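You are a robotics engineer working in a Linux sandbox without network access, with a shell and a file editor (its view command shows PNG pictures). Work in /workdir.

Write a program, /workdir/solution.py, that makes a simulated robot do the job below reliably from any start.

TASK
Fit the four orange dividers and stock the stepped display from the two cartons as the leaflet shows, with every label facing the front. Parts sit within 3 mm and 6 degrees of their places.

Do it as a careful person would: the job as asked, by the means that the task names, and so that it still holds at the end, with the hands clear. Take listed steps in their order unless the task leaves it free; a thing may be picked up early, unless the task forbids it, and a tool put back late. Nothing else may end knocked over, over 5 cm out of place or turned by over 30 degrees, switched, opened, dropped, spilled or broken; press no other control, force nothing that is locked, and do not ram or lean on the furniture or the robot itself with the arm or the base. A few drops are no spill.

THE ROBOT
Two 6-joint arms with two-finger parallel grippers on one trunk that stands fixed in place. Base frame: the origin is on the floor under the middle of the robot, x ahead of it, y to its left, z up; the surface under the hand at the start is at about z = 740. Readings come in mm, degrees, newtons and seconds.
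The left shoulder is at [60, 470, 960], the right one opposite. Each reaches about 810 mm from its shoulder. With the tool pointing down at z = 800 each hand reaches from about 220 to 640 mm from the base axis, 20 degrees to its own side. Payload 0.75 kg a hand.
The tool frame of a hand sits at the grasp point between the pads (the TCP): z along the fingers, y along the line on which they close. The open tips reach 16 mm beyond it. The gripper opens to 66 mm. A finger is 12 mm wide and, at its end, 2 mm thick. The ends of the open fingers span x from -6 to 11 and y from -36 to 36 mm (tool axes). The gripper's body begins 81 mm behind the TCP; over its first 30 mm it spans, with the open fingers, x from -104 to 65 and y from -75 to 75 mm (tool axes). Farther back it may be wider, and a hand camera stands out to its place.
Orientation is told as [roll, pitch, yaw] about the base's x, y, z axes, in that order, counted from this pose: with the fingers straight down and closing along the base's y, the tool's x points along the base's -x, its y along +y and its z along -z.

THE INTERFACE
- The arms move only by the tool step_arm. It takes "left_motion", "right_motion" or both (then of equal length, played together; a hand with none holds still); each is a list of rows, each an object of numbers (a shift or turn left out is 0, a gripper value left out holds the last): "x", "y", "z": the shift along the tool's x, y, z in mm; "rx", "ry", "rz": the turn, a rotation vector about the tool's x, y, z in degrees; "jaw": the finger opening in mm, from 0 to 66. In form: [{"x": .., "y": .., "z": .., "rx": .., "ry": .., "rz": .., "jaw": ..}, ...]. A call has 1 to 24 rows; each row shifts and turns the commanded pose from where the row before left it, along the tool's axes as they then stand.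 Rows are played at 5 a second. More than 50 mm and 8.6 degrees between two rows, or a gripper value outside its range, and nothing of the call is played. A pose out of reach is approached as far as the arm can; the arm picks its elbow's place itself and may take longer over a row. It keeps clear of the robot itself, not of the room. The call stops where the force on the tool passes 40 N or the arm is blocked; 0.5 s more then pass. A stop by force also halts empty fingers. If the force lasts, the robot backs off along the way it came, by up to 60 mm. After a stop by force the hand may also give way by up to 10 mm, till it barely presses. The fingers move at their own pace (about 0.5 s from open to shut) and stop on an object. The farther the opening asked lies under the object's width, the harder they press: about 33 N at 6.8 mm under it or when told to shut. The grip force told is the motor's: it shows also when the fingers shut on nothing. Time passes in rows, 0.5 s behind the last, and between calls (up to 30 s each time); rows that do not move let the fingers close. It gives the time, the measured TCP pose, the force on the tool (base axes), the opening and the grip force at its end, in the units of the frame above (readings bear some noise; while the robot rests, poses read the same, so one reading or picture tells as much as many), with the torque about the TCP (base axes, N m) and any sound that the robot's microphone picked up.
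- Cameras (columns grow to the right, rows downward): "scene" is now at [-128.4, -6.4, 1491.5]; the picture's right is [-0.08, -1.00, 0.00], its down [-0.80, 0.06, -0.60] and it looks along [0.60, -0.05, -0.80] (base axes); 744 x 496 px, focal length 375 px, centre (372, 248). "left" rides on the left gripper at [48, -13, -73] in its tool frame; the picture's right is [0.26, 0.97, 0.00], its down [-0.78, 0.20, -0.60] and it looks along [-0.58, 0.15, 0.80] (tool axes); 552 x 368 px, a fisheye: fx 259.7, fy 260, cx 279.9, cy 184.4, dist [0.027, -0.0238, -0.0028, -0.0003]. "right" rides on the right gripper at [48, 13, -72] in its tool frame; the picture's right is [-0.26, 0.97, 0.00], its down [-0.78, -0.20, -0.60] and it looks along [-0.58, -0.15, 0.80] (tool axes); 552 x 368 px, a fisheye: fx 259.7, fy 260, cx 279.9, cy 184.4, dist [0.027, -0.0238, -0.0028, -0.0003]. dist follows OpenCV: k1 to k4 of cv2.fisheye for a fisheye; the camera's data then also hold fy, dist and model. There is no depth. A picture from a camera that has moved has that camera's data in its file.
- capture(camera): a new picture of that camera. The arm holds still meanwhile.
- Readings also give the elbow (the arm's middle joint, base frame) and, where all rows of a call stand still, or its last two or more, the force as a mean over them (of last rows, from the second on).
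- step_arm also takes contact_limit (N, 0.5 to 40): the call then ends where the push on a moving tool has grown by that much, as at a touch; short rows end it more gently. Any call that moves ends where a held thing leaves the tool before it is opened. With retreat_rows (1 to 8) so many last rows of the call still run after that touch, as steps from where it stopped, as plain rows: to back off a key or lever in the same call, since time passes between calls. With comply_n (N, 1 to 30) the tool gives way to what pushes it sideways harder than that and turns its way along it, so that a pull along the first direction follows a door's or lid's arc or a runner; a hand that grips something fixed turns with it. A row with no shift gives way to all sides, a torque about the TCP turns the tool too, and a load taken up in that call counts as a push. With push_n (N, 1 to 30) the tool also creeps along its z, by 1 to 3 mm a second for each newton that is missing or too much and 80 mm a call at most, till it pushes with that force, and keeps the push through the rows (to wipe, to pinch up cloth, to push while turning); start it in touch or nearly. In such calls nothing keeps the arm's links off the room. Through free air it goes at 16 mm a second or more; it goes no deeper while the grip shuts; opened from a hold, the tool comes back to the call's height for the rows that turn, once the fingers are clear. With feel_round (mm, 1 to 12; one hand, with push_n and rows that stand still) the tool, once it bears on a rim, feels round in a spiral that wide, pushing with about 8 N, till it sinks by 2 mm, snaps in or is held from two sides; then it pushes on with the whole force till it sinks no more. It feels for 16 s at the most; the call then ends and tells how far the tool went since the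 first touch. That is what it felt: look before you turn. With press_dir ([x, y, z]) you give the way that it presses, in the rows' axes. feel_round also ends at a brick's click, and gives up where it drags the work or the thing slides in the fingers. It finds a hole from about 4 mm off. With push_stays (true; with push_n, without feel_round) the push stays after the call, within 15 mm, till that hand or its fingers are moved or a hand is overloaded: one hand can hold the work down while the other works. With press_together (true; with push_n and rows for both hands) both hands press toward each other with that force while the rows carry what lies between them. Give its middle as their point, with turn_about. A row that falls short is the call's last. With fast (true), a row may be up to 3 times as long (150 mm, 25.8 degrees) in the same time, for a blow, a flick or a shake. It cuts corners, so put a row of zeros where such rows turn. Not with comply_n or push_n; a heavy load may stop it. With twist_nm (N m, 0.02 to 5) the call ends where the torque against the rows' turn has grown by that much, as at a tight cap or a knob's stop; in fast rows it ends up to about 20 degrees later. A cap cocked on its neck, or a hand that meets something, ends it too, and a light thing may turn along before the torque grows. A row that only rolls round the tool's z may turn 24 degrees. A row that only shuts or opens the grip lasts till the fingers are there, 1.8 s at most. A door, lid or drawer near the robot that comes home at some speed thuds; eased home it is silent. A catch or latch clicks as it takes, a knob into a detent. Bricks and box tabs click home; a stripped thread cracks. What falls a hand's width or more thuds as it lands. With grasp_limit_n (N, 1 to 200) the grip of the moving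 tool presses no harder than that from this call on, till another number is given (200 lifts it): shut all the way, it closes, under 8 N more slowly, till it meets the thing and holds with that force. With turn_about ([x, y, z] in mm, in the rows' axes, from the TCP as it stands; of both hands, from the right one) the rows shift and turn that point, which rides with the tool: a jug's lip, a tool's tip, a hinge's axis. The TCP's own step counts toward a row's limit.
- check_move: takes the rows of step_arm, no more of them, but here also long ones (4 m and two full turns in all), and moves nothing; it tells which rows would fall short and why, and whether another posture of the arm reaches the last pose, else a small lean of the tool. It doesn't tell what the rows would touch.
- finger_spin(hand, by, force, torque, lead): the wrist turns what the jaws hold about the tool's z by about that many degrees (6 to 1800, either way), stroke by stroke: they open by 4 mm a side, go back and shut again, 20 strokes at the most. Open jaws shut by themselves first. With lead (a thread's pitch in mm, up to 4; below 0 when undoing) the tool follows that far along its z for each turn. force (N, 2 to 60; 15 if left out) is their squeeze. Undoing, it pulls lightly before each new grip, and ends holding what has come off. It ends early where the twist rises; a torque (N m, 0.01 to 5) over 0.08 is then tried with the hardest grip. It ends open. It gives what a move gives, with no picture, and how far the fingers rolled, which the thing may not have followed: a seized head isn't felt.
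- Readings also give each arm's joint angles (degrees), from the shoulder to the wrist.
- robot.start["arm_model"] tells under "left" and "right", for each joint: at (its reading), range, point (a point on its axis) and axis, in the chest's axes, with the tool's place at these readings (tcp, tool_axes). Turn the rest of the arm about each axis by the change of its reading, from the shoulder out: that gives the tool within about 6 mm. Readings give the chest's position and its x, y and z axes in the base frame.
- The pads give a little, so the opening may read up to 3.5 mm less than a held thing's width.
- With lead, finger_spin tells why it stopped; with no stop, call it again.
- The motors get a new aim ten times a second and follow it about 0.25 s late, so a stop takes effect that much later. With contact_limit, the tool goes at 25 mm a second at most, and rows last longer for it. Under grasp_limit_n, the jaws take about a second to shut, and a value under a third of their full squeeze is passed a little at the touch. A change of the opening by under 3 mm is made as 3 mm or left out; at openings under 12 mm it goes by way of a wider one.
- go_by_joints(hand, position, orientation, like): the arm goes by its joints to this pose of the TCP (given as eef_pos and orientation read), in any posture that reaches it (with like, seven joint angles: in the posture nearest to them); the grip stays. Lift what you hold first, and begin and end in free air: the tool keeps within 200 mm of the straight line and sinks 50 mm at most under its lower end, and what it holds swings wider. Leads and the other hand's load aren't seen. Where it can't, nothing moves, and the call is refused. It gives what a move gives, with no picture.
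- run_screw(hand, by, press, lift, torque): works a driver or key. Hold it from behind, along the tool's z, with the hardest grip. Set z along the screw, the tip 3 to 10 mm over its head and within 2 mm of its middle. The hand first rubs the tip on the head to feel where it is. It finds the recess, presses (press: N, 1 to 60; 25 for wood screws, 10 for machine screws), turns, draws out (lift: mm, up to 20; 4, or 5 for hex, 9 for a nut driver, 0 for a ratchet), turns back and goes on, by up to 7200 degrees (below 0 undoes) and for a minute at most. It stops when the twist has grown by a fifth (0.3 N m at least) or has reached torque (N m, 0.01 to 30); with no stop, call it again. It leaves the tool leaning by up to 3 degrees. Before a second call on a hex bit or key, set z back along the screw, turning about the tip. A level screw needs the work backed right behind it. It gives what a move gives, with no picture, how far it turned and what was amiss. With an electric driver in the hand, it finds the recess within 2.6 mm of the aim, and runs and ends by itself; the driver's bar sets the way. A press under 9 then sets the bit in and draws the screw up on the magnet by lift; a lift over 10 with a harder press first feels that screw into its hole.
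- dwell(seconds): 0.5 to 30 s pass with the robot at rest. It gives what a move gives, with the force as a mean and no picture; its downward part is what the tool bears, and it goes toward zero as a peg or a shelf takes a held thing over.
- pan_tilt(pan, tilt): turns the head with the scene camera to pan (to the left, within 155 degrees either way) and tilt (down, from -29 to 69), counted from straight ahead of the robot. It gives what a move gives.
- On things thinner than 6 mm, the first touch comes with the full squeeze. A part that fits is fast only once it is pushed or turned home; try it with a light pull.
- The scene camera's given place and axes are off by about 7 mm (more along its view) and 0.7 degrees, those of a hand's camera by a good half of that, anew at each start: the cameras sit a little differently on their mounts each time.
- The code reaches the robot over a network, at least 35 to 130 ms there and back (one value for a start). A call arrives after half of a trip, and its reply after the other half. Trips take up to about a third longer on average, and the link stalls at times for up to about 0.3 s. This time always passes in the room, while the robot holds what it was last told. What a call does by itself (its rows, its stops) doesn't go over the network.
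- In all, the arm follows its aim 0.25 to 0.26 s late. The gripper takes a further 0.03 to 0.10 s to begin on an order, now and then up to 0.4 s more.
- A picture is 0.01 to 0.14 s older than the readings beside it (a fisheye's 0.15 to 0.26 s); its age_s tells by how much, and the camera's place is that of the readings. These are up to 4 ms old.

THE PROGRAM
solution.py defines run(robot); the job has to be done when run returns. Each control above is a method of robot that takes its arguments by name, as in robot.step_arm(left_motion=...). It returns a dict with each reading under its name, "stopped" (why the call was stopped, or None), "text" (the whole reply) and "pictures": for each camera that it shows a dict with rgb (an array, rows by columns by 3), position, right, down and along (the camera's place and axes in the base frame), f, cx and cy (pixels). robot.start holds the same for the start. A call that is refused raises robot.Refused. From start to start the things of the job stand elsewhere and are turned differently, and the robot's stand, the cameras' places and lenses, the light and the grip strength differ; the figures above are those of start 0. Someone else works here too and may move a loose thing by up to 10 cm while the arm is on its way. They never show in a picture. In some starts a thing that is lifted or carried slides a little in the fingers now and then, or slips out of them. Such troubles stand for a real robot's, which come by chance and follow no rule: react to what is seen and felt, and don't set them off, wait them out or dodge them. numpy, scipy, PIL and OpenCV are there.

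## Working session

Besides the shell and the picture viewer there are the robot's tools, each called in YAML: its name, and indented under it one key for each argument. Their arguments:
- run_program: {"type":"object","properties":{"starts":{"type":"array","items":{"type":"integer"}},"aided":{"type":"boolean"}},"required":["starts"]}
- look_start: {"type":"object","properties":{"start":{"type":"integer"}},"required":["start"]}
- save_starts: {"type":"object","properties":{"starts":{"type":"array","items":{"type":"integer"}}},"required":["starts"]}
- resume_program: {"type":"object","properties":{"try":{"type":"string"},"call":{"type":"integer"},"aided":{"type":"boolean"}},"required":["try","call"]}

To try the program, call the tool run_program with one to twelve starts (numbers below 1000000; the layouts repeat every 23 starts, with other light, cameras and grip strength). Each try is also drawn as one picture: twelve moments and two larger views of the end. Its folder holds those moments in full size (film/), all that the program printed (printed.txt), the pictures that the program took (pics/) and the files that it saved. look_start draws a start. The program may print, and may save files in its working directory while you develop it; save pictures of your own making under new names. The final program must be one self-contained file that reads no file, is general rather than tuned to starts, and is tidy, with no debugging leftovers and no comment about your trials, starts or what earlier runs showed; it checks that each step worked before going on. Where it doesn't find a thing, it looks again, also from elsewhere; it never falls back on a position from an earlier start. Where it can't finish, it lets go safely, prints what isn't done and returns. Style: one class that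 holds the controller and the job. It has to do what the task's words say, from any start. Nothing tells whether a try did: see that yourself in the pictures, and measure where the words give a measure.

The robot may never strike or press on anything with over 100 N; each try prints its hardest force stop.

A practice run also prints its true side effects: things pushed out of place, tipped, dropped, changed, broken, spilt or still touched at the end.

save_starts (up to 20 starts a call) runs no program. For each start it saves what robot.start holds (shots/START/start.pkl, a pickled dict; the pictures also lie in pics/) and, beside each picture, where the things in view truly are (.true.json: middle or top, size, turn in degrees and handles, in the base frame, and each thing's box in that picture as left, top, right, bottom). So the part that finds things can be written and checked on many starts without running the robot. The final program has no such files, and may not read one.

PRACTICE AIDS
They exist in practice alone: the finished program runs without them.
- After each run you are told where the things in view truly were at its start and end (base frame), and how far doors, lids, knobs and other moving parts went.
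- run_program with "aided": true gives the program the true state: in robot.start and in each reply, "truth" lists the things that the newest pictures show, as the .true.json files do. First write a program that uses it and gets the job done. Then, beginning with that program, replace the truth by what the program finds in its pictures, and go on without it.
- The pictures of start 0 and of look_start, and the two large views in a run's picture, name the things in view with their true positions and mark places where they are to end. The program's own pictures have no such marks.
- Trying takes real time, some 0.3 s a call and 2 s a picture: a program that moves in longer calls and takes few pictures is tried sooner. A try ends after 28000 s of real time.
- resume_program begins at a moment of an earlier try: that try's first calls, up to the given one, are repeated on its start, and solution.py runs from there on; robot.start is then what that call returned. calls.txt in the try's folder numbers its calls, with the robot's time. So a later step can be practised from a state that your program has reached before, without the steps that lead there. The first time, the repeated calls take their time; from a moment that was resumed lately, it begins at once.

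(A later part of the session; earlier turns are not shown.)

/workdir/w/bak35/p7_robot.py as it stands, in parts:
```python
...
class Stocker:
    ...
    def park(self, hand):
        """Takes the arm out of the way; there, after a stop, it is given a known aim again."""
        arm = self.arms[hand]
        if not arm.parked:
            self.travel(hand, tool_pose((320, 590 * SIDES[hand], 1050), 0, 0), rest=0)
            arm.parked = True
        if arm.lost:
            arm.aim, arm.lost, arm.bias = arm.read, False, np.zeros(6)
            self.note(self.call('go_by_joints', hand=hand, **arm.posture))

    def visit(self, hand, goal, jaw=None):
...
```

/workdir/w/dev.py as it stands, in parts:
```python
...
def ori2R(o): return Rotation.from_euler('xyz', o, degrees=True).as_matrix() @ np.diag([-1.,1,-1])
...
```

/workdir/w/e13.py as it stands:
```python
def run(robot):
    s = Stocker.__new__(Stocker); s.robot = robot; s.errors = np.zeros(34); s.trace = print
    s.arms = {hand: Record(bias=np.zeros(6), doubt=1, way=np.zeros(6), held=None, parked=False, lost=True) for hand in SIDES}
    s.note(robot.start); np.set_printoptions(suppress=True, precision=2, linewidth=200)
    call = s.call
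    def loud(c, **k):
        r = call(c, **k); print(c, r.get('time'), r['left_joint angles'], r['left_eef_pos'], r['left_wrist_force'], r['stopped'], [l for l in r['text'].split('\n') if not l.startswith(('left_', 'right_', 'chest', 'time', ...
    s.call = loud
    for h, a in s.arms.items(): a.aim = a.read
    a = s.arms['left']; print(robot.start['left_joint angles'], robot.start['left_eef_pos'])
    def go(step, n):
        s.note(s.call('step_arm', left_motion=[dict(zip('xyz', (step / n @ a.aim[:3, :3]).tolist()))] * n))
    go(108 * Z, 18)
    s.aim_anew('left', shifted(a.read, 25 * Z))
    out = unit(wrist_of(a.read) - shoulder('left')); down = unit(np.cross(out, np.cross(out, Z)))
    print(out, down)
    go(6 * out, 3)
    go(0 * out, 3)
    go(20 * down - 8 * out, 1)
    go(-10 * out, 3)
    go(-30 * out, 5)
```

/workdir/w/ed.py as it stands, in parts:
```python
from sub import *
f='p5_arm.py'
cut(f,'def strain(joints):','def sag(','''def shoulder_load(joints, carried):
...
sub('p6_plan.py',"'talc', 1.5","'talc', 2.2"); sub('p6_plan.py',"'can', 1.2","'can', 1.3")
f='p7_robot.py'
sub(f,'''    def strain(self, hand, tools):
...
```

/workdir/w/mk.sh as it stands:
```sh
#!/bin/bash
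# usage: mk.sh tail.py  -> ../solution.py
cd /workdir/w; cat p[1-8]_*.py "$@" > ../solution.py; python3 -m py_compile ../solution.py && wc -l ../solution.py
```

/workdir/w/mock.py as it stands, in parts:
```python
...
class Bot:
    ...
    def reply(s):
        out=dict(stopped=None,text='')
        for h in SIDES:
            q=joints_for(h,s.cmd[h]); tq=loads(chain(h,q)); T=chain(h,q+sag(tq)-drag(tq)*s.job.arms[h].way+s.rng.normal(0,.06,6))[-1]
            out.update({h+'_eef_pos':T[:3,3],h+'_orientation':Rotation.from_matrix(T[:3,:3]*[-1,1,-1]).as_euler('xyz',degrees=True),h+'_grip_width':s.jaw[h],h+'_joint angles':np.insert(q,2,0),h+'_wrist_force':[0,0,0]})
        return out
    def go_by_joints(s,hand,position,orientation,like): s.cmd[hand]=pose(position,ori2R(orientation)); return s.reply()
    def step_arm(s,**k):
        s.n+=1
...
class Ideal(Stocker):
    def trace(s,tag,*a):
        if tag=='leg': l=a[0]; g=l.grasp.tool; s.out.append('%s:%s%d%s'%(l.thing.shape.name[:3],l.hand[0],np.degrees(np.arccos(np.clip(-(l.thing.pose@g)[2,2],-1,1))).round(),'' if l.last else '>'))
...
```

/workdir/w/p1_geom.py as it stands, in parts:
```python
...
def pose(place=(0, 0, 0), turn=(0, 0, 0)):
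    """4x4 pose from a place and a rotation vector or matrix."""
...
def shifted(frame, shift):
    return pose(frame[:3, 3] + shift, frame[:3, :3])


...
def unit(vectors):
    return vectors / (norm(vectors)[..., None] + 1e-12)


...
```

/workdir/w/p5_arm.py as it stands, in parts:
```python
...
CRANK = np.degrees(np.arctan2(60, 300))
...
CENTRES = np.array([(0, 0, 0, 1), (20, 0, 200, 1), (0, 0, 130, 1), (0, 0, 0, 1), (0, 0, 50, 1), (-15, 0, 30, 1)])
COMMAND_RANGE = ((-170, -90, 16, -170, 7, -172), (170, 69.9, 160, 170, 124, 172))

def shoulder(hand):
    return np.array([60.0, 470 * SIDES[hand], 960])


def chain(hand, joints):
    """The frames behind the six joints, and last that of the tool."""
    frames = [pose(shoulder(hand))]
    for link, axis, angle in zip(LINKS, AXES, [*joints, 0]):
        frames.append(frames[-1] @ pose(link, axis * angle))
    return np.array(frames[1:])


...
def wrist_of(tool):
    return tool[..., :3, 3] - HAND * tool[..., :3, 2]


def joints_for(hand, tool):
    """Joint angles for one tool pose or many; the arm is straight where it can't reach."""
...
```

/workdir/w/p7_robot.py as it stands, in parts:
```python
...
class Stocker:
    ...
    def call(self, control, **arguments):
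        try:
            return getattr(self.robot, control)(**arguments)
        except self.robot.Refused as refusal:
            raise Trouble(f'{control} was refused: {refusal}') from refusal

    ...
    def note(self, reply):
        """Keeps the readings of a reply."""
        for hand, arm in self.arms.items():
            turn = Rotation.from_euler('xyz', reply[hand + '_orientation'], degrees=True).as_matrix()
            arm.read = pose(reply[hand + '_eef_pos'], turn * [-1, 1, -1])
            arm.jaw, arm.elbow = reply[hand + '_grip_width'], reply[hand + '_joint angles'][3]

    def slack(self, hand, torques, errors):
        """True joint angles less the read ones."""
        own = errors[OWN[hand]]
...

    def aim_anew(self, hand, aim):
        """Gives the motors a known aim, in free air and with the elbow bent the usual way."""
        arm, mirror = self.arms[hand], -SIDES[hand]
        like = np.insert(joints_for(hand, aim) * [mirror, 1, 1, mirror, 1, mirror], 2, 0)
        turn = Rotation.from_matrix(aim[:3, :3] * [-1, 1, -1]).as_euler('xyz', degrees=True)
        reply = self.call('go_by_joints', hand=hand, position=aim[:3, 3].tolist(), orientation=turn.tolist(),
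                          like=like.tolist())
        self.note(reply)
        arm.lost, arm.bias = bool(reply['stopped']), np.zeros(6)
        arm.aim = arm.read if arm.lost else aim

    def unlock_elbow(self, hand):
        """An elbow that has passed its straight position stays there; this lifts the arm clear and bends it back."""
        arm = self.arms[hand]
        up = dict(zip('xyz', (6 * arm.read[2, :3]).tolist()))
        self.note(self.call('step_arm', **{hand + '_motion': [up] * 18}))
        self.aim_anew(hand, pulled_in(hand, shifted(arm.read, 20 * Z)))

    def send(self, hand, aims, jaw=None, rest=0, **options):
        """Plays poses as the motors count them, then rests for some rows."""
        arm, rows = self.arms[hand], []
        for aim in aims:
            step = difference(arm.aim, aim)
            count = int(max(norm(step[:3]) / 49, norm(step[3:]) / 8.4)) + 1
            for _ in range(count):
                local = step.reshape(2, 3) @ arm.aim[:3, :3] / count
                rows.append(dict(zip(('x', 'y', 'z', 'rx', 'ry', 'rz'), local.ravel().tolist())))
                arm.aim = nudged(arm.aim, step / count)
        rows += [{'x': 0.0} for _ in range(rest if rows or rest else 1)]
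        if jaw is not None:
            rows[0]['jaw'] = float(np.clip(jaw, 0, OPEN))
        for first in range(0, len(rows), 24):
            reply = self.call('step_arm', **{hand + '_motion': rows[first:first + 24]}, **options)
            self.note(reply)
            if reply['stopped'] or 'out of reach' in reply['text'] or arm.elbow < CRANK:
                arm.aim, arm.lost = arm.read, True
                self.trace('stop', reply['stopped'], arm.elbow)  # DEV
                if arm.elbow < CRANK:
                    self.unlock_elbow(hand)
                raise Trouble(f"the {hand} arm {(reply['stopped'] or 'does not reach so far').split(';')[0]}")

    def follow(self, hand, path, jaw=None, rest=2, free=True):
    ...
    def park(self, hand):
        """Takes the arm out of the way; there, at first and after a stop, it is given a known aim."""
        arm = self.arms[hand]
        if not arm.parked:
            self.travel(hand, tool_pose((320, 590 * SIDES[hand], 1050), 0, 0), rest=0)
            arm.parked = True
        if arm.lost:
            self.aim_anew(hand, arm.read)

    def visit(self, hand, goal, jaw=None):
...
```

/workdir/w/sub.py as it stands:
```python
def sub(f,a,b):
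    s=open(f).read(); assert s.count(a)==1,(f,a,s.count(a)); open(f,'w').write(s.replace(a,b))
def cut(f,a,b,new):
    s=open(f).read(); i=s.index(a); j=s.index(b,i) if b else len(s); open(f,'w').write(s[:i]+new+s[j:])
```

resume_program:
  try: "035_start939"
  call: 289

```text
start 939: the program crashed; ended at 687 s after 2 calls; force stops 0; side effects: none; picture: runs/044_start939/film.png
truly, at the start (base frame, mm): shelf divider middle [391.0, 61.0, 772.0], turned -88.0 degrees; shelf divider middle [393.0, 11.0, 772.0], turned -88.0 degrees; shelf divider middle [394.0, -39.0, 772.0], turned -88.0 degrees; shelf divider middle [396.0, -89.0, 772.0], turned -88.0 degrees; baby talc bottle middle [725.0, 381.0, 828.0], turned -69.0 degrees; baby talc bottle middle [703.0, 289.0, 828.0], turned -154.0 degrees; body spray can middle [676.0, -371.0, 808.0], turned -49.0 degrees; body spray can middle [647.0, -457.0, 808.0], turned -154.0 degrees; blue gel bottle middle [567.0, -430.0, 812.0], turned -39.0 degrees; mint toothpaste box middle [627.0, 359.0, 761.0], turned -100.0 degrees; mint toothpaste box middle [554.0, 377.0, 761.0], turned -109.0 degrees; cotton swab tub middle [595.0, -344.0, 787.0], turned -174.0 degrees; cotton swab tub middle [486.0, -402.0, 787.0], turned -69.0 degrees; school glue bottle middle [515.0, -317.0, 798.0], turned -164.0 degrees; divider rest middle [393.0, -14.0, 752.0], turned -88.0 degrees; shallow carton middle [581.0, -387.0, 757.0], turned -109.0 degrees
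truly, at the end (base frame, mm): shelf divider middle [561.0, 32.0, 776.0], turned -90.0 degrees; shelf divider middle [648.0, -127.0, 810.0], turned -90.0 degrees; shelf divider middle [650.0, 32.0, 810.0], turned -90.0 degrees; shelf divider middle [561.0, -127.0, 776.0], turned -90.0 degrees; baby talc bottle middle [650.0, 78.0, 870.0], turned -90.0 degrees; baby talc bottle middle [703.0, 289.0, 828.0], turned -154.0 degrees; body spray can middle [676.0, -371.0, 808.0], turned -49.0 degrees; body spray can middle [650.0, -10.0, 850.0], turned -89.0 degrees; blue gel bottle middle [567.0, -430.0, 812.0], turned -39.0 degrees; mint toothpaste box middle [627.0, 359.0, 761.0], turned -100.0 degrees; mint toothpaste box middle [555.0, 377.0, 761.0], turned -109.0 degrees; cotton swab tub middle [595.0, -344.0, 787.0], turned -174.0 degrees; cotton swab tub middle [486.0, -402.0, 787.0], turned -69.0 degrees; school glue bottle middle [515.0, -317.0, 798.0], turned -164.0 degrees; leaflet middle [884.0, 0.0, 1013.0], turned -90.0 degrees; shallow carton middle [637.0, 356.0, 757.0], turned -104.0 degrees
[37.3, 67.1, 0.0, 7.1, -19.0, 66.1, 18.8] [663.5, 85.1, 959.1]
step_arm 687.1 [36.9, 61.3, 0.0, 6.8, -15.5, 70.9, 14.9] [648.7, 90.8, 1019.3] [20.9, -15.2, 5.3] None []
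Traceback (most recent call last):
  File "solution.py", line 1214, in call
    return getattr(self.robot, control)(**arguments)
           ~~~~~~~~~~~~~~~~~~~~~~~~~~~~^^^^^^^^^^^^^
Refused: it found no way there; nothing moved

The above exception was the direct cause of the following exception:

Traceback (most recent call last):
  File "solution.py", line 2159, in run
    s.aim_anew('left', shifted(a.read, 25 * Z))
    ~~~~~~~~~~^^^^^^^^^^^^^^^^^^^^^^^^^^^^^^^^^
  File "solution.py", line 1331, in aim_anew
    reply = self.call('go_by_joints', hand=hand, position=aim[:3, 3].tolist(), orientation=turn.tolist(),
  File "solution.py", line 2152, in loud
    r = call(c, **k); print(c, r.get('time'), r['left_joint angles'], r['left_eef_pos'], r['left_wrist_force'], r['stopped'], [l for l in r['text'].split('\n') if not l.startswith(('left_', 'right_', 'chest', 'time', 'head', 'left joints'))]); return r
  File "solution.py", line 1216, in call
    raise Trouble(f'{control} was refused: {refusal}') from refusal
<run_path>.Trouble: go_by_joints was refused: it found no way there; nothing moved
```

```bash
cd /workdir/w; python3 - <<'E'
from sub import *
cut('e13.py',"    s.aim_anew('left', shifted(a.read, 25",None,'''    out = unit(wrist_of(a.read) - shoulder('left')); down = unit(np.cross(out, np.cross(out, Z)))
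    s.aim_anew('left', shifted(a.read, -3 * out))
    print(out, down)
    go(9 * out, 3)
    go(0 * out, 3)
    go(20 * down - 10 * out, 1)
    go(-10 * out, 3)
    go(-30 * out, 5)
''')
E
./mk.sh e13.py
```

```text
2166 ../solution.py
```

resume_program:
  try: "035_start939"
  call: 289

```text
start 939: the program ran to its end; ended at 694 s after 7 calls; force stops 0; side effects: none; picture: runs/045_start939/film.png
truly, at the start (base frame, mm): shelf divider middle [391.0, 61.0, 772.0], turned -88.0 degrees; shelf divider middle [393.0, 11.0, 772.0], turned -88.0 degrees; shelf divider middle [394.0, -39.0, 772.0], turned -88.0 degrees; shelf divider middle [396.0, -89.0, 772.0], turned -88.0 degrees; baby talc bottle middle [725.0, 381.0, 828.0], turned -69.0 degrees; baby talc bottle middle [703.0, 289.0, 828.0], turned -154.0 degrees; body spray can middle [676.0, -371.0, 808.0], turned -49.0 degrees; body spray can middle [647.0, -457.0, 808.0], turned -154.0 degrees; blue gel bottle middle [567.0, -430.0, 812.0], turned -39.0 degrees; mint toothpaste box middle [627.0, 359.0, 761.0], turned -100.0 degrees; mint toothpaste box middle [554.0, 377.0, 761.0], turned -109.0 degrees; cotton swab tub middle [595.0, -344.0, 787.0], turned -174.0 degrees; cotton swab tub middle [486.0, -402.0, 787.0], turned -69.0 degrees; school glue bottle middle [515.0, -317.0, 798.0], turned -164.0 degrees; divider rest middle [393.0, -14.0, 752.0], turned -88.0 degrees; shallow carton middle [581.0, -387.0, 757.0], turned -109.0 degrees
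truly, at the end (base frame, mm): shelf divider middle [561.0, 32.0, 776.0], turned -90.0 degrees; shelf divider middle [648.0, -127.0, 810.0], turned -90.0 degrees; shelf divider middle [650.0, 32.0, 810.0], turned -90.0 degrees; shelf divider middle [561.0, -127.0, 776.0], turned -90.0 degrees; baby talc bottle middle [650.0, 78.0, 870.0], turned -90.0 degrees; baby talc bottle middle [703.0, 289.0, 828.0], turned -154.0 degrees; body spray can middle [676.0, -371.0, 808.0], turned -49.0 degrees; body spray can middle [650.0, -10.0, 850.0], turned -89.0 degrees; blue gel bottle middle [567.0, -430.0, 812.0], turned -39.0 degrees; mint toothpaste box middle [627.0, 359.0, 761.0], turned -100.0 degrees; mint toothpaste box middle [555.0, 377.0, 761.0], turned -109.0 degrees; cotton swab tub middle [595.0, -344.0, 787.0], turned -174.0 degrees; cotton swab tub middle [486.0, -402.0, 787.0], turned -69.0 degrees; school glue bottle middle [515.0, -317.0, 798.0], turned -164.0 degrees; leaflet middle [884.0, 0.0, 1013.0], turned -90.0 degrees; shallow carton middle [637.0, 356.0, 757.0], turned -104.0 degrees
[37.3, 67.1, 0.0, 7.1, -19.0, 66.1, 18.8] [663.5, 85.1, 959.1]
step_arm 687.1 [36.9, 61.3, 0.0, 6.8, -15.5, 70.9, 14.9] [648.7, 90.8, 1019.3] [20.9, -15.2, 5.3] None []
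go_by_joints 688.4 [36.9, 64.5, 0.0, 7.1, -15.3, 74.0, 14.3] [643.5, 95.0, 971.8] [23.7, -17.6, 9.9] None []
[ 0.75 -0.57  0.34] [ 0.27 -0.2  -0.94]
step_arm 689.5 [36.9, 62.2, 0.0, 10.4, -15.5, 69.5, 15.3] [649.5, 89.2, 986.3] [0.5, 0.2, -3.5] None ['left hand out of reach, approached as far as the arm can: row 3 (row 3: the arm is stretched; short by 5.0 mm and 0.0 degrees)']
step_arm 690.7 [36.9, 61.8, 0.0, 10.7, -15.5, 69.3, 15.3] [649.8, 89.3, 988.5] [-0.4, -0.1, -2.7] None []
step_arm 691.5 [36.9, 53.9, 0.0, 30.1, -17.2, 58.1, 19.2] [647.8, 90.9, 970.1] [11.0, -7.9, 1.1] None []
step_arm 692.7 [37.0, 49.4, 0.0, 39.5, -18.1, 53.7, 20.8] [639.5, 96.5, 965.2] [11.1, -9.1, 1.2] None []
step_arm 694.2 [37.0, 40.7, 0.0, 57.3, -20.8, 45.0, 24.9] [617.0, 113.5, 956.0] [9.9, -7.2, 1.2] None []
```

```bash
cd /workdir/w; python3 - <<'E'
from sub import *
cut('p7_robot.py','    def aim_anew','    def send(self','''    def unlock_elbow(self, hand):
        """An elbow that has passed its straight position stays there.

        The arm is lifted clear and stretched; drawn in downward, it then bends the usual way.
        """
        arm = self.arms[hand]
        outward = unit(wrist_of(arm.read) - shoulder(hand))

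        def move(shift, count):
            row = dict(zip('xyz', (shift @ arm.read[:3, :3] / count).tolist()))
            self.note(self.call('step_arm', **{hand + '_motion': [row] * count}))

        move(80 * Z, 12)
        for _ in range(40):
            if arm.elbow < CRANK - 1.5:
                move(8 * outward, 2)
        move(-15 * outward - 20 * Z, 1)

''')
sub('p7_robot.py',"""                arm.aim, arm.lost = arm.read, True
                self.trace('stop', reply['stopped'], arm.elbow)  # DEV
                if arm.elbow < CRANK:
                    self.unlock_elbow(hand)
""","""                self.trace('stop', reply['stopped'], arm.elbow)  # DEV
                if arm.elbow < CRANK:
                    self.unlock_elbow(hand)
                arm.aim, arm.lost = arm.read, True
""")
sub('p7_robot.py',"""            arm.jaw, arm.elbow = reply[hand + '_grip_width'], reply[hand + '_joint angles'][3]
""","""            arm.jaw, arm.elbow = reply[hand + '_grip_width'], reply[hand + '_joint angles'][3]
            arm.posture = {name: list(reply[f'{hand}_{key}']) for name, key in (
                ('position', 'eef_pos'), ('orientation', 'orientation'), ('like', 'joint angles'))}
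""")
sub('p7_robot.py',"""            self.aim_anew(hand, arm.read)
""","""            arm.aim, arm.lost, arm.bias = arm.read, False, np.zeros(6)
            self.note(self.call('go_by_joints', hand=hand, **arm.posture))
""")
sub('p5_arm.py',"(-170, -90, 16, -170, 7, -172)","(-170, -90, 19, -170, 7, -172)")
sub('mock.py',"    def go_by_joints(s,hand,position,orientation,like): s.cmd[hand]=pose(position,ori2R(orientation)); return s.reply()\n","    def go_by_joints(s,hand,position,orientation,like): s.cmd[hand]=pose(position,ori2R(orientation)); return s.reply()\n")
cut('e13.py',"    def go(step",None,'''    try: s.send('left', [], rest=1)
    except Trouble as t: print('Trouble', t)
    s.send('left', [shifted(a.aim, (-60, 60, 60))], rest=2)
    q0 = joints_for('left', a.aim); q1 = np.array([25, 15, 85, 0, 80, 0.])
    s.send('left', [chain('left', q0 + (q1 - q0) * t)[-1] for t in np.linspace(0, 1, 20)], rest=2)
    a.parked = True; s.park('left')
    for q in ([10, 45, 50, 0, 30, 0], [10, 69.9, 30, 0, 20, 0], [10, 70.3, 30, 0, 20, 0], [10, 60, 19, 0, 30, 0], [10, 40, 40, 0, 30, 0], [10, 69.9, 19, 0, 30, 0], [10, 50, 30, 0, 30, 0], [10, 71, 30, 0, 20, 0], [10, 72, 30, 0, 20, 0]):
        q0 = joints_for('left', a.aim); print('to', q)
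        try: s.send('left', [chain('left', q0 + (np.array(q) - q0) * t)[-1] for t in np.linspace(0, 1, 14)], rest=3)
        except Trouble as t: print('Trouble', t)
''')
E
./mk.sh e13.py; diff bak35/p7_robot.py p7_robot.py
```

```text
2168 ../solution.py
22c22
<         self.arms = {hand: Record(bias=np.zeros(6), doubt=1, way=np.zeros(6), held=None, parked=False, lost=False)
---
>         self.arms = {hand: Record(bias=np.zeros(6), doubt=1, way=np.zeros(6), held=None, parked=False, lost=True)
47c47
<             arm.jaw = reply[hand + '_grip_width']
---
>             arm.jaw, arm.elbow = reply[hand + '_grip_width'], reply[hand + '_joint angles'][3]
149a150,167
>     def unlock_elbow(self, hand):
>         """An elbow that has passed its straight position stays there.
> 
>         The arm is lifted clear and stretched; drawn in downward, it then bends the usual way.
>         """
>         arm = self.arms[hand]
>         outward = unit(wrist_of(arm.read) - shoulder(hand))
> 
>         def move(shift, count):
>             row = dict(zip('xyz', (shift @ arm.read[:3, :3] / count).tolist()))
>             self.note(self.call('step_arm', **{hand + '_motion': [row] * count}))
> 
>         move(80 * Z, 12)
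>         for _ in range(40):
>             if arm.elbow < CRANK - 1.5:
>                 move(8 * outward, 2)
>         move(-15 * outward - 20 * Z, 1)
> 
166c184,187
<             if reply['stopped'] or 'out of reach' in reply['text']:
---
>             if reply['stopped'] or 'out of reach' in reply['text'] or arm.elbow < CRANK:
>                 self.trace('stop', reply['stopped'], arm.elbow)  # DEV
>                 if arm.elbow < CRANK:
>                     self.unlock_elbow(hand)
168d188
<                 self.trace('stop', reply['stopped'])  # DEV
256c276
<         """Takes the arm out of the way; there, after a stop, it is given a known aim again."""
---
>         """Takes the arm out of the way; there, at first and after a stop, it is given a known aim."""
```

resume_program:
  try: "035_start939"
  call: 289

```text
start 939: the program crashed; ended at 708 s after 23 calls; force stops 0; side effects: none; picture: runs/046_start939/film.png
truly, at the start (base frame, mm): shelf divider middle [391.0, 61.0, 772.0], turned -88.0 degrees; shelf divider middle [393.0, 11.0, 772.0], turned -88.0 degrees; shelf divider middle [394.0, -39.0, 772.0], turned -88.0 degrees; shelf divider middle [396.0, -89.0, 772.0], turned -88.0 degrees; baby talc bottle middle [725.0, 381.0, 828.0], turned -69.0 degrees; baby talc bottle middle [703.0, 289.0, 828.0], turned -154.0 degrees; body spray can middle [676.0, -371.0, 808.0], turned -49.0 degrees; body spray can middle [647.0, -457.0, 808.0], turned -154.0 degrees; blue gel bottle middle [567.0, -430.0, 812.0], turned -39.0 degrees; mint toothpaste box middle [627.0, 359.0, 761.0], turned -100.0 degrees; mint toothpaste box middle [554.0, 377.0, 761.0], turned -109.0 degrees; cotton swab tub middle [595.0, -344.0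, 787.0], turned -174.0 degrees; cotton swab tub middle [486.0, -402.0, 787.0], turned -69.0 degrees; school glue bottle middle [515.0, -317.0, 798.0], turned -164.0 degrees; divider rest middle [393.0, -14.0, 752.0], turned -88.0 degrees; shallow carton middle [581.0, -387.0, 757.0], turned -109.0 degrees
truly, at the end (base frame, mm): shelf divider middle [561.0, 32.0, 776.0], turned -90.0 degrees; shelf divider middle [648.0, -127.0, 810.0], turned -90.0 degrees; shelf divider middle [650.0, 32.0, 810.0], turned -90.0 degrees; shelf divider middle [561.0, -127.0, 776.0], turned -90.0 degrees; baby talc bottle middle [650.0, 78.0, 870.0], turned -90.0 degrees; baby talc bottle middle [703.0, 289.0, 828.0], turned -154.0 degrees; body spray can middle [676.0, -371.0, 808.0], turned -49.0 degrees; body spray can middle [650.0, -10.0, 850.0], turned -89.0 degrees; blue gel bottle middle [567.0, -430.0, 812.0], turned -39.0 degrees; mint toothpaste box middle [627.0, 359.0, 761.0], turned -100.0 degrees; mint toothpaste box middle [555.0, 377.0, 761.0], turned -109.0 degrees; cotton swab tub middle [595.0, -344.0, 787.0], turned -174.0 degrees; cotton swab tub middle [486.0, -402.0, 787.0], turned -69.0 degrees; school glue bottle middle [515.0, -317.0, 798.0], turned -164.0 degrees; leaflet middle [884.0, 0.0, 1013.0], turned -90.0 degrees; shallow carton middle [637.0, 356.0, 757.0], turned -104.0 degrees
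d one']
step_arm 702.1 [36.8, 62.5, 0.0, 8.6, -16.0, 63.3, 16.2] [664.1, 78.9, 1009.8] [5.3, -3.7, 3.6] None ['left hand out of reach, approached as far as the arm can: row 1 (row 1: the arm is stretched; short by 4.0 mm and 0.0 degrees)', 'stops so far: 1']
step_arm 702.8 [36.9, 62.8, 0.0, 8.6, -15.9, 62.4, 16.3] [665.5, 76.3, 1008.1] [-1.7, 1.0, -2.5] None ['left hand out of reach, approached as far as the arm can: row 1 (row 1: the arm is stretched; short by 4.0 mm and 0.0 degrees)', 'stops so far: 1']
step_arm 703.6 [36.9, 62.8, 0.0, 8.6, -15.9, 62.4, 16.3] [665.6, 76.3, 1008.1] [-1.6, 1.3, -3.1] None ['left hand out of reach, approached as far as the arm can: row 1 (row 1: the arm is stretched; short by 4.0 mm and 0.0 degrees)', 'stops so far: 1']
step_arm 704.3 [36.9, 62.8, 0.0, 8.7, -15.9, 62.4, 16.3] [665.6, 76.3, 1008.1] [-0.4, 1.2, -2.2] None ['left hand out of reach, approached as far as the arm can: row 1 (row 1: the arm is stretched; short by 3.0 mm and 0.0 degrees)', 'stops so far: 1']
step_arm 705.1 [36.9, 62.8, 0.0, 8.7, -15.9, 62.3, 16.3] [665.6, 76.3, 1008.1] [-1.8, 0.2, -1.8] None ['left hand out of reach, approached as far as the arm can: row 1 (row 1: the arm is stretched; short by 4.0 mm and 0.0 degrees)', 'stops so far: 1']
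step_arm 705.9 [36.9, 62.8, 0.0, 9.7, -16.0, 61.6, 16.6] [666.1, 75.7, 1001.7] [-0.9, 0.6, -3.9] None ['left hand out of reach, approached as far as the arm can: row 1 (row 1: the arm is stretched; short by 3.0 mm and 0.0 degrees)', 'stops so far: 1']
step_arm 706.6 [36.9, 62.6, 0.0, 10.4, -16.0, 61.4, 16.7] [666.1, 75.3, 999.8] [-0.4, 0.1, -2.6] None ['left hand out of reach, approached as far as the arm can: row 1 (row 1: the arm is stretched; short by 4.0 mm and 0.0 degrees)', 'stops so far: 1']
step_arm 707.5 [36.9, 66.5, 0.0, 6.1, -15.8, 67.2, 15.9] [659.7, 82.6, 968.8] [23.0, -17.1, 9.0] None ['stops so far: 1']
Traceback (most recent call last):
  File "solution.py", line 2161, in run
    s.send('left', [shifted(a.aim, (-60, 60, 60))], rest=2)
    ~~~~~~^^^^^^^^^^^^^^^^^^^^^^^^^^^^^^^^^^^^^^^^^^^^^^^^^
  File "solution.py", line 1367, in send
    raise Trouble(f"the {hand} arm {(reply['stopped'] or 'does not reach so far').split(';')[0]}")
<run_path>.Trouble: the left arm does not reach so far
```

resume_program:
  try: "035_start939"
  call: 284

```text
start 939: the program crashed; ended at 697 s after 29 calls; force stops 0; side effects: none; picture: runs/047_start939/film.png
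truly, at the start (base frame, mm): shelf divider middle [391.0, 61.0, 772.0], turned -88.0 degrees; shelf divider middle [393.0, 11.0, 772.0], turned -88.0 degrees; shelf divider middle [394.0, -39.0, 772.0], turned -88.0 degrees; shelf divider middle [396.0, -89.0, 772.0], turned -88.0 degrees; baby talc bottle middle [725.0, 381.0, 828.0], turned -69.0 degrees; baby talc bottle middle [703.0, 289.0, 828.0], turned -154.0 degrees; body spray can middle [676.0, -371.0, 808.0], turned -49.0 degrees; body spray can middle [647.0, -457.0, 808.0], turned -154.0 degrees; blue gel bottle middle [567.0, -430.0, 812.0], turned -39.0 degrees; mint toothpaste box middle [627.0, 359.0, 761.0], turned -100.0 degrees; mint toothpaste box middle [554.0, 377.0, 761.0], turned -109.0 degrees; cotton swab tub middle [595.0, -344.0, 787.0], turned -174.0 degrees; cotton swab tub middle [486.0, -402.0, 787.0], turned -69.0 degrees; school glue bottle middle [515.0, -317.0, 798.0], turned -164.0 degrees; divider rest middle [393.0, -14.0, 752.0], turned -88.0 degrees; shallow carton middle [581.0, -387.0, 757.0], turned -109.0 degrees
truly, at the end (base frame, mm): shelf divider middle [561.0, 32.0, 776.0], turned -90.0 degrees; shelf divider middle [648.0, -127.0, 810.0], turned -90.0 degrees; shelf divider middle [650.0, 32.0, 810.0], turned -90.0 degrees; shelf divider middle [561.0, -127.0, 776.0], turned -90.0 degrees; baby talc bottle middle [650.0, 78.0, 870.0], turned -90.0 degrees; baby talc bottle middle [703.0, 289.0, 828.0], turned -154.0 degrees; body spray can middle [676.0, -371.0, 808.0], turned -49.0 degrees; body spray can middle [650.0, -10.0, 850.0], turned -89.0 degrees; blue gel bottle middle [567.0, -430.0, 812.0], turned -39.0 degrees; mint toothpaste box middle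 [627.0, 359.0, 761.0], turned -100.0 degrees; mint toothpaste box middle [555.0, 377.0, 761.0], turned -109.0 degrees; cotton swab tub middle [595.0, -344.0, 787.0], turned -174.0 degrees; cotton swab tub middle [486.0, -402.0, 787.0], turned -69.0 degrees; school glue bottle middle [515.0, -317.0, 798.0], turned -164.0 degrees; leaflet middle [884.0, 0.0, 1013.0], turned -90.0 degrees; divider rest middle [395.0, -14.0, 752.0], turned -89.0 degrees
r: 1']
step_arm 691.6 [37.9, 47.5, 0.0, 7.9, -13.2, 89.0, 8.2] [578.8, 124.3, 1131.0] [-1.6, 1.8, -4.3] None ['left hand out of reach, approached as far as the arm can: row 1 (row 1: the arm is stretched; short by 4.0 mm and 0.0 degrees)', 'stops so far: 1']
step_arm 692.4 [37.9, 47.5, 0.0, 7.9, -13.2, 89.0, 8.2] [578.8, 124.3, 1131.1] [-0.6, 0.9, -4.2] None ['left hand out of reach, approached as far as the arm can: row 1 (row 1: the arm is stretched; short by 3.0 mm and 0.0 degrees)', 'stops so far: 1']
step_arm 693.1 [37.9, 47.5, 0.0, 7.9, -13.2, 89.0, 8.2] [578.7, 124.3, 1131.3] [0.0, 1.3, -3.4] None ['left hand out of reach, approached as far as the arm can: row 1 (row 1: the arm is stretched; short by 4.0 mm and 0.0 degrees)', 'stops so far: 1']
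step_arm 693.9 [37.9, 47.5, 0.0, 7.9, -13.2, 89.0, 8.2] [578.7, 124.5, 1131.3] [-1.7, 1.1, -3.8] None ['left hand out of reach, approached as far as the arm can: row 1 (row 1: the arm is stretched; short by 4.0 mm and 0.0 degrees)', 'stops so far: 1']
step_arm 694.7 [37.9, 46.9, 0.0, 8.9, -13.2, 88.5, 8.3] [578.8, 124.3, 1131.7] [-0.9, 1.5, -3.6] None ['left hand out of reach, approached as far as the arm can: row 1 (row 1: the arm is stretched; short by 4.0 mm and 0.0 degrees)', 'stops so far: 1']
step_arm 695.4 [37.9, 46.9, 0.0, 9.0, -13.2, 88.4, 8.3] [578.7, 124.3, 1131.6] [-1.1, 0.2, -4.8] None ['left hand out of reach, approached as far as the arm can: row 1 (row 1: the arm is stretched; short by 4.0 mm and 0.0 degrees)', 'stops so far: 1']
step_arm 696.2 [37.9, 46.7, 0.0, 10.1, -13.2, 87.8, 8.5] [579.6, 123.5, 1128.3] [0.1, 1.3, -2.5] None ['left hand out of reach, approached as far as the arm can: row 1 (row 1: the arm is stretched; short by 3.0 mm and 0.0 degrees)', 'stops so far: 1']
step_arm 697.2 [37.9, 31.2, 0.0, 43.5, -14.0, 69.5, 13.0] [570.0, 130.4, 1108.2] [9.2, -7.6, 3.8] None ['stops so far: 1']
Traceback (most recent call last):
  File "solution.py", line 2161, in run
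    s.send('left', [shifted(a.aim, (-60, 60, 60))], rest=2)
    ~~~~~~^^^^^^^^^^^^^^^^^^^^^^^^^^^^^^^^^^^^^^^^^^^^^^^^^
  File "solution.py", line 1367, in send
    raise Trouble(f"the {hand} arm {(reply['stopped'] or 'does not reach so far').split(';')[0]}")
<run_path>.Trouble: the left arm does not reach so far
```

```bash
cd /workdir/runs; for r in 046 047; do echo == $r; sed -e "s/left hand out of reach, approached as far as the arm can/OOR/" -e "s/'stops so far: 1'//" ${r}_start939/printed.txt | grep -v '^  \|Trace' | cut -c1-175; done
```

```text
== 046
[37.3, 67.1, 0.0, 7.1, -19.0, 66.1, 18.8] [663.5, 85.1, 959.1]
step_arm 683.7 [37.3, 67.1, 0.0, 7.1, -19.0, 66.1, 18.8] [663.5, 85.2, 959.4] [20.8, -15.5, 3.8] None []
stop None 7.1
step_arm 686.6 [37.2, 63.3, 0.0, 6.9, -16.4, 69.7, 15.9] [652.2, 86.8, 996.9] [20.1, -15.4, 4.6] None []
step_arm 687.6 [37.2, 63.3, 0.0, 6.9, -16.3, 69.7, 15.9] [652.1, 86.8, 997.2] [20.2, -16.0, 5.5] None []
step_arm 688.7 [37.1, 63.3, 0.0, 7.0, -16.2, 67.0, 15.9] [657.1, 82.2, 1003.8] [21.2, -15.2, 5.6] None []
step_arm 689.7 [37.1, 63.2, 0.0, 7.0, -16.2, 67.0, 15.9] [657.2, 82.1, 1004.3] [20.0, -14.0, 5.6] None []
step_arm 690.6 [37.0, 63.2, 0.0, 7.0, -16.1, 63.9, 15.9] [663.6, 77.9, 1011.6] [21.3, -15.8, 7.7] None []
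step_arm 691.6 [36.9, 60.7, 0.0, 8.3, -16.3, 59.0, 16.7] [669.2, 72.2, 1046.6] [-2.0, 1.8, -3.1] None []
step_arm 692.3 [36.9, 60.4, 0.0, 8.9, -16.4, 58.6, 16.8] [669.4, 72.2, 1046.9] [-1.7, 1.8, -4.1] None ['OOR: row 1 (row 1: the arm is stretched; short by 6.0 mm and 0.0 degree
step_arm 693.1 [36.9, 60.3, 0.0, 8.9, -16.4, 58.6, 16.8] [669.4, 72.3, 1047.1] [-1.6, 1.2, -3.5] None ['OOR: row 1 (row 1: the arm is stretched; short by 4.0 mm and 0.0 degree
step_arm 693.9 [36.9, 60.3, 0.0, 9.0, -16.4, 58.6, 16.8] [669.3, 72.4, 1047.1] [-2.2, 1.6, -4.0] None ['OOR: row 1 (row 1: the arm is stretched; short by 4.0 mm and 0.0 degree
step_arm 694.6 [36.9, 60.3, 0.0, 9.7, -16.4, 58.3, 17.0] [669.7, 72.3, 1042.5] [-1.6, 1.4, -4.0] None ['OOR: row 1 (row 1: the arm is stretched; short by 3.0 mm and 0.0 degree
step_arm 695.4 [36.9, 59.6, 0.0, 10.3, -16.4, 57.8, 17.0] [669.6, 72.0, 1047.9] [-0.5, 1.0, -2.9] None ['OOR: row 1 (row 1: the arm is stretched; short by 4.0 mm and 0.0 degre
step_arm 696.3 [36.9, 63.0, 0.0, 7.0, -15.9, 63.3, 16.1] [664.7, 77.3, 1015.4] [22.8, -17.1, 10.7] None []
Trouble the left arm does not reach so far
step_arm 697.8 [36.9, 63.0, 0.0, 7.0, -15.9, 63.3, 16.1] [664.5, 77.4, 1014.7] [23.1, -17.1, 10.6] None []
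stop None 7.0
step_arm 701.3 [36.8, 62.4, 0.0, 8.6, -16.0, 62.8, 16.3] [665.0, 78.4, 1012.8] [2.2, -2.2, 1.9] stopped in row 12 (left hand): the arm was blocked; the commanded pose is now t
step_arm 702.1 [36.8, 62.5, 0.0, 8.6, -16.0, 63.3, 16.2] [664.1, 78.9, 1009.8] [5.3, -3.7, 3.6] None ['OOR: row 1 (row 1: the arm is stretched; short by 4.0 mm and 0.0 degrees
step_arm 702.8 [36.9, 62.8, 0.0, 8.6, -15.9, 62.4, 16.3] [665.5, 76.3, 1008.1] [-1.7, 1.0, -2.5] None ['OOR: row 1 (row 1: the arm is stretched; short by 4.0 mm and 0.0 degree
step_arm 703.6 [36.9, 62.8, 0.0, 8.6, -15.9, 62.4, 16.3] [665.6, 76.3, 1008.1] [-1.6, 1.3, -3.1] None ['OOR: row 1 (row 1: the arm is stretched; short by 4.0 mm and 0.0 degree
step_arm 704.3 [36.9, 62.8, 0.0, 8.7, -15.9, 62.4, 16.3] [665.6, 76.3, 1008.1] [-0.4, 1.2, -2.2] None ['OOR: row 1 (row 1: the arm is stretched; short by 3.0 mm and 0.0 degree
step_arm 705.1 [36.9, 62.8, 0.0, 8.7, -15.9, 62.3, 16.3] [665.6, 76.3, 1008.1] [-1.8, 0.2, -1.8] None ['OOR: row 1 (row 1: the arm is stretched; short by 4.0 mm and 0.0 degree
step_arm 705.9 [36.9, 62.8, 0.0, 9.7, -16.0, 61.6, 16.6] [666.1, 75.7, 1001.7] [-0.9, 0.6, -3.9] None ['OOR: row 1 (row 1: the arm is stretched; short by 3.0 mm and 0.0 degree
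step_arm 706.6 [36.9, 62.6, 0.0, 10.4, -16.0, 61.4, 16.7] [666.1, 75.3, 999.8] [-0.4, 0.1, -2.6] None ['OOR: row 1 (row 1: the arm is stretched; short by 4.0 mm and 0.0 degree
step_arm 707.5 [36.9, 66.5, 0.0, 6.1, -15.8, 67.2, 15.9] [659.7, 82.6, 968.8] [23.0, -17.1, 9.0] None []
<run_path>.Trouble: the left arm does not reach so far
== 047
[38.8, 57.9, 0.0, 4.4, -15.2, 77.9, 13.4] [619.3, 86.6, 1061.7]
step_arm 669.1 [38.8, 57.8, 0.0, 6.5, -15.2, 77.9, 13.4] [618.6, 87.0, 1047.4] [18.7, -15.2, 7.6] None []
stop None 6.5
step_arm 672.1 [39.0, 50.3, 0.0, 6.0, -14.9, 79.8, 12.2] [599.8, 98.1, 1134.0] [18.2, -13.9, 11.6] None []
step_arm 673.0 [39.0, 50.3, 0.0, 6.0, -14.9, 79.8, 12.2] [599.7, 98.1, 1134.3] [18.2, -14.1, 10.8] None []
step_arm 674.0 [39.0, 50.3, 0.0, 6.0, -14.9, 77.3, 12.2] [603.9, 94.0, 1140.6] [18.3, -13.7, 11.6] None []
step_arm 674.9 [39.0, 47.9, 0.0, 8.1, -14.9, 73.0, 12.5] [605.9, 91.0, 1164.7] [1.9, -1.7, -1.8] None []
step_arm 675.9 [39.0, 46.6, 0.0, 9.4, -14.8, 71.5, 12.9] [605.4, 90.7, 1173.9] [-0.3, 0.4, -3.0] None ['OOR: row 2 (row 2: the arm is stretched; short by 4.0 mm and 0.0 degree
step_arm 676.6 [39.0, 46.6, 0.0, 9.5, -14.8, 71.5, 12.9] [605.4, 90.7, 1173.8] [0.0, 0.0, -2.4] None ['OOR: row 1 (row 1: the arm is stretched; short by 4.0 mm and 0.0 degrees
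step_arm 677.4 [39.0, 46.3, 0.0, 10.1, -14.9, 71.0, 13.0] [605.8, 90.2, 1173.8] [-0.8, 0.0, -2.9] None ['OOR: row 1 (row 1: the arm is stretched; short by 4.0 mm and 0.0 degre
step_arm 678.4 [39.0, 49.8, 0.0, 6.0, -14.8, 77.0, 12.3] [603.1, 94.0, 1146.7] [20.2, -15.7, 16.4] None []
Trouble the left arm does not reach so far
step_arm 680.0 [39.0, 49.8, 0.0, 6.0, -14.8, 77.0, 12.3] [603.1, 93.9, 1146.3] [20.1, -16.0, 17.2] None []
stop None 6.0
step_arm 683.3 [37.8, 46.1, 0.0, 7.3, -13.1, 90.1, 7.9] [572.8, 129.1, 1147.8] [-1.1, 0.8, 0.3] stopped in row 12 (left hand): the arm was blocked; the commanded pose is now t
step_arm 684.1 [37.8, 47.7, 0.0, 8.0, -13.2, 89.6, 8.0] [578.0, 125.6, 1127.3] [-1.3, 0.9, -3.2] None ['OOR: row 1 (row 1: the arm is stretched; short by 3.0 mm and 0.0 degree
step_arm 684.8 [37.8, 47.7, 0.0, 8.0, -13.2, 89.6, 8.0] [578.0, 125.6, 1127.7] [-0.8, -0.1, -3.6] None ['OOR: row 1 (row 1: the arm is stretched; short by 4.0 mm and 0.0 degre
step_arm 685.6 [37.8, 47.6, 0.0, 8.0, -13.2, 89.6, 8.0] [578.0, 125.2, 1127.8] [-0.8, 1.4, -3.0] None ['OOR: row 1 (row 1: the arm is stretched; short by 4.0 mm and 0.0 degree
step_arm 686.3 [37.8, 47.6, 0.0, 8.0, -13.2, 89.6, 8.0] [577.9, 125.2, 1128.0] [-0.7, -0.2, -3.2] None ['OOR: row 1 (row 1: the arm is stretched; short by 4.0 mm and 0.0 degre
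step_arm 687.1 [37.8, 47.6, 0.0, 8.0, -13.2, 89.6, 8.0] [577.8, 125.3, 1128.3] [-1.1, -0.2, -3.6] None ['OOR: row 1 (row 1: the arm is stretched; short by 4.0 mm and 0.0 degre
step_arm 687.9 [37.8, 47.6, 0.0, 8.0, -13.2, 89.6, 8.0] [577.8, 125.3, 1128.7] [0.1, -0.5, -3.0] None ['OOR: row 1 (row 1: the arm is stretched; short by 4.0 mm and 0.0 degree
step_arm 688.6 [37.8, 47.4, 0.0, 8.2, -13.2, 89.5, 8.0] [577.8, 125.3, 1129.1] [1.8, -1.8, -0.1] None ['OOR: row 1 (row 1: the arm is stretched; short by 3.0 mm and 0.0 degree
step_arm 689.4 [37.8, 47.4, 0.0, 8.1, -13.2, 89.4, 8.0] [577.6, 125.4, 1129.3] [0.4, -1.9, -0.3] None ['OOR: row 1 (row 1: the arm is stretched; short by 4.0 mm and 0.0 degree
step_arm 690.1 [37.9, 47.4, 0.0, 8.1, -13.2, 89.4, 8.0] [577.6, 125.4, 1129.5] [1.2, -1.3, -1.2] None ['OOR: row 1 (row 1: the arm is stretched; short by 4.0 mm and 0.0 degree
step_arm 690.9 [37.9, 47.6, 0.0, 7.8, -13.2, 89.0, 8.2] [578.9, 124.3, 1130.8] [-0.5, 1.1, -4.5] None ['OOR: row 1 (row 1: the arm is stretched; short by 4.0 mm and 0.0 degree
step_arm 691.6 [37.9, 47.5, 0.0, 7.9, -13.2, 89.0, 8.2] [578.8, 124.3, 1131.0] [-1.6, 1.8, -4.3] None ['OOR: row 1 (row 1: the arm is stretched; short by 4.0 mm and 0.0 degree
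step_arm 692.4 [37.9, 47.5, 0.0, 7.9, -13.2, 89.0, 8.2] [578.8, 124.3, 1131.1] [-0.6, 0.9, -4.2] None ['OOR: row 1 (row 1: the arm is stretched; short by 3.0 mm and 0.0 degree
step_arm 693.1 [37.9, 47.5, 0.0, 7.9, -13.2, 89.0, 8.2] [578.7, 124.3, 1131.3] [0.0, 1.3, -3.4] None ['OOR: row 1 (row 1: the arm is stretched; short by 4.0 mm and 0.0 degrees
step_arm 693.9 [37.9, 47.5, 0.0, 7.9, -13.2, 89.0, 8.2] [578.7, 124.5, 1131.3] [-1.7, 1.1, -3.8] None ['OOR: row 1 (row 1: the arm is stretched; short by 4.0 mm and 0.0 degree
step_arm 694.7 [37.9, 46.9, 0.0, 8.9, -13.2, 88.5, 8.3] [578.8, 124.3, 1131.7] [-0.9, 1.5, -3.6] None ['OOR: row 1 (row 1: the arm is stretched; short by 4.0 mm and 0.0 degree
step_arm 695.4 [37.9, 46.9, 0.0, 9.0, -13.2, 88.4, 8.3] [578.7, 124.3, 1131.6] [-1.1, 0.2, -4.8] None ['OOR: row 1 (row 1: the arm is stretched; short by 4.0 mm and 0.0 degree
step_arm 696.2 [37.9, 46.7, 0.0, 10.1, -13.2, 87.8, 8.5] [579.6, 123.5, 1128.3] [0.1, 1.3, -2.5] None ['OOR: row 1 (row 1: the arm is stretched; short by 3.0 mm and 0.0 degree
step_arm 697.2 [37.9, 31.2, 0.0, 43.5, -14.0, 69.5, 13.0] [570.0, 130.4, 1108.2] [9.2, -7.6, 3.8] None []
<run_path>.Trouble: the left arm does not reach so far
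```

```bash
cd /workdir/w; python3 - <<'E'
from sub import *
cut('p7_robot.py','    def unlock_elbow','    def send(self','''    def unlock_elbow(self, hand):
        """An elbow that has passed its straight position stays there.

        The arm is stretched and swung up clear; as it is swung down and drawn in, the elbow bends the usual way.
        """
        arm = self.arms[hand]
        clear = arm.read[2, 3] + 80
        for _ in range(20):
            outward = unit(wrist_of(arm.read) - shoulder(hand))
            upward = unit(Z - outward[2] * outward)
            swing = [(5, 4)] * 5 + [(0, 2)] * 5 + [(-45, -3), (-12, -12)] * bool(arm.read[2, 3] > clear)
            rows = [dict(zip('xyz', ((up * upward + out * outward) @ arm.read[:3, :3]).tolist())) for up, out in swing]
            self.note(self.call('step_arm', **{hand + '_motion': rows}))
            if arm.elbow > CRANK + 5:
                return

''')
sub('e13.py',"[l for l in","[l[90:150] for l in")
E
./mk.sh e13.py
```

```text
2166 ../solution.py
```

resume_program:
  try: "035_start939"
  call: 289

```text
start 939: the program ran to its end; ended at 745 s after 33 calls; force stops 0; side effects: none; picture: runs/048_start939/film.png
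truly, at the start (base frame, mm): shelf divider middle [391.0, 61.0, 772.0], turned -88.0 degrees; shelf divider middle [393.0, 11.0, 772.0], turned -88.0 degrees; shelf divider middle [394.0, -39.0, 772.0], turned -88.0 degrees; shelf divider middle [396.0, -89.0, 772.0], turned -88.0 degrees; baby talc bottle middle [725.0, 381.0, 828.0], turned -69.0 degrees; baby talc bottle middle [703.0, 289.0, 828.0], turned -154.0 degrees; body spray can middle [676.0, -371.0, 808.0], turned -49.0 degrees; body spray can middle [647.0, -457.0, 808.0], turned -154.0 degrees; blue gel bottle middle [567.0, -430.0, 812.0], turned -39.0 degrees; mint toothpaste box middle [627.0, 359.0, 761.0], turned -100.0 degrees; mint toothpaste box middle [554.0, 377.0, 761.0], turned -109.0 degrees; cotton swab tub middle [595.0, -344.0, 787.0], turned -174.0 degrees; cotton swab tub middle [486.0, -402.0, 787.0], turned -69.0 degrees; school glue bottle middle [515.0, -317.0, 798.0], turned -164.0 degrees; divider rest middle [393.0, -14.0, 752.0], turned -88.0 degrees; shallow carton middle [581.0, -387.0, 757.0], turned -109.0 degrees
truly, at the end (base frame, mm): shelf divider middle [561.0, 32.0, 776.0], turned -90.0 degrees; shelf divider middle [648.0, -127.0, 810.0], turned -90.0 degrees; shelf divider middle [650.0, 32.0, 810.0], turned -90.0 degrees; shelf divider middle [561.0, -127.0, 776.0], turned -90.0 degrees; baby talc bottle middle [650.0, 78.0, 870.0], turned -90.0 degrees; baby talc bottle middle [703.0, 289.0, 828.0], turned -154.0 degrees; body spray can middle [676.0, -371.0, 808.0], turned -49.0 degrees; body spray can middle [650.0, -10.0, 850.0], turned -89.0 degrees; blue gel bottle middle [567.0, -430.0, 812.0], turned -39.0 degrees; mint toothpaste box middle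 [627.0, 359.0, 761.0], turned -100.0 degrees; mint toothpaste box middle [555.0, 377.0, 761.0], turned -109.0 degrees; cotton swab tub middle [595.0, -344.0, 787.0], turned -174.0 degrees; cotton swab tub middle [486.0, -402.0, 787.0], turned -69.0 degrees; school glue bottle middle [515.0, -317.0, 798.0], turned -164.0 degrees; shallow carton middle [637.0, 356.0, 757.0], turned -104.0 degrees; shallow carton middle [581.0, -387.0, 757.0], turned -109.0 degrees
9, 59.8, 0.0, 11.3, -16.4, 56.6, 17.3] [670.9, 69.3, 1041.8] [1.5, -0.6, -3.5] None ['ed; short by 6.0 mm and 0.0 degrees)']
step_arm 699.2 [36.9, 59.7, 0.0, 11.3, -16.1, 56.4, 16.7] [670.7, 68.3, 1042.4] [0.1, 0.0, -2.7] None ['ed; short by 5.0 mm and 0.0 degrees)']
step_arm 699.9 [36.9, 59.6, 0.0, 11.4, -16.1, 56.4, 16.7] [670.5, 68.5, 1043.0] [1.0, -1.6, -2.5] None ['ed; short by 5.0 mm and 0.0 degrees)']
step_arm 700.7 [36.9, 59.3, 0.0, 11.4, -16.0, 56.6, 16.6] [670.1, 69.1, 1046.3] [0.6, -0.6, -3.2] None ['ed; short by 5.0 mm and 0.0 degrees)']
step_arm 701.4 [36.9, 59.1, 0.0, 11.8, -16.0, 56.4, 16.6] [670.0, 69.2, 1046.4] [1.4, -1.1, -2.8] None ['ed; short by 6.0 mm and 0.0 degrees)']
step_arm 702.2 [36.9, 59.1, 0.0, 11.8, -16.0, 56.5, 16.6] [669.8, 69.5, 1046.3] [1.1, -0.6, -3.2] None ['ed; short by 5.0 mm and 0.0 degrees)']
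Trouble the left arm does not reach so far
step_arm 703.9 [35.7, 25.9, 0.0, 60.0, -18.3, 41.4, 21.2] [606.2, 129.1, 1111.7] [8.4, -6.6, 2.8] None []
step_arm 708.9 [-26.4, 15.8, 0.0, 85.4, 2.7, 79.1, -1.9] [451.6, 654.2, 975.0] [5.8, 2.8, -0.3] None []
go_by_joints 709.6 [-26.4, 16.0, 0.0, 85.4, 2.7, 79.1, -1.9] [451.3, 654.1, 973.2] [0.6, 0.3, 2.5] None []
to [10, 45, 50, 0, 30, 0]
step_arm 713.6 [-9.9, 45.4, 0.0, 51.1, -0.1, 30.3, 0.0] [762.7, 593.0, 974.8] [-9.1, -1.0, -0.4] None []
to [10, 69.9, 30, 0, 20, 0]
step_arm 717.7 [-9.9, 70.7, 0.0, 30.2, -0.2, 21.2, 0.0] [815.0, 602.4, 840.0] [-12.0, -2.0, 2.3] None []
to [10, 70.3, 30, 0, 20, 0]
step_arm 721.7 [-9.9, 70.5, 0.0, 31.8, 0.5, 19.3, -0.5] [814.6, 601.9, 836.0] [-0.5, -1.1, 1.7] None []
to [10, 60, 19, 0, 30, 0]
step_arm 725.6 [-10.2, 63.6, 0.0, 16.9, 0.2, 31.8, -0.4] [823.7, 607.0, 1013.7] [-0.9, 0.6, -2.9] None []
to [10, 40, 40, 0, 30, 0]
step_arm 729.6 [-9.9, 42.3, 0.0, 40.6, 0.0, 29.5, -0.2] [777.6, 595.4, 1102.8] [8.2, -0.5, 0.8] None []
to [10, 69.9, 19, 0, 30, 0]
step_arm 733.6 [-10.0, 70.0, 0.0, 20.9, 0.3, 29.0, -0.4] [824.0, 603.8, 903.1] [3.3, -0.1, 1.1] None []
to [10, 50, 30, 0, 30, 0]
step_arm 737.5 [-9.9, 53.1, 0.0, 29.0, -0.5, 31.1, 0.4] [804.9, 601.0, 1056.3] [14.4, 2.7, 1.2] None []
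to [10, 71, 30, 0, 20, 0]
step_arm 740.9 [-9.9, 70.1, 0.0, 31.2, -0.7, 20.2, 0.6] [815.3, 603.3, 842.6] [2.5, 1.1, 1.4] None ['nd (1 is at the shoulder); short by 10.0 mm and 0.0 degrees)']
stop None 31.2
Trouble the left arm does not reach so far
to [10, 72, 30, 0, 20, 0]
step_arm 744.8 [-9.9, 70.3, 0.0, 33.7, -0.4, 17.9, 0.4] [811.6, 602.1, 826.6] [2.8, 0.9, 1.8] None []
```

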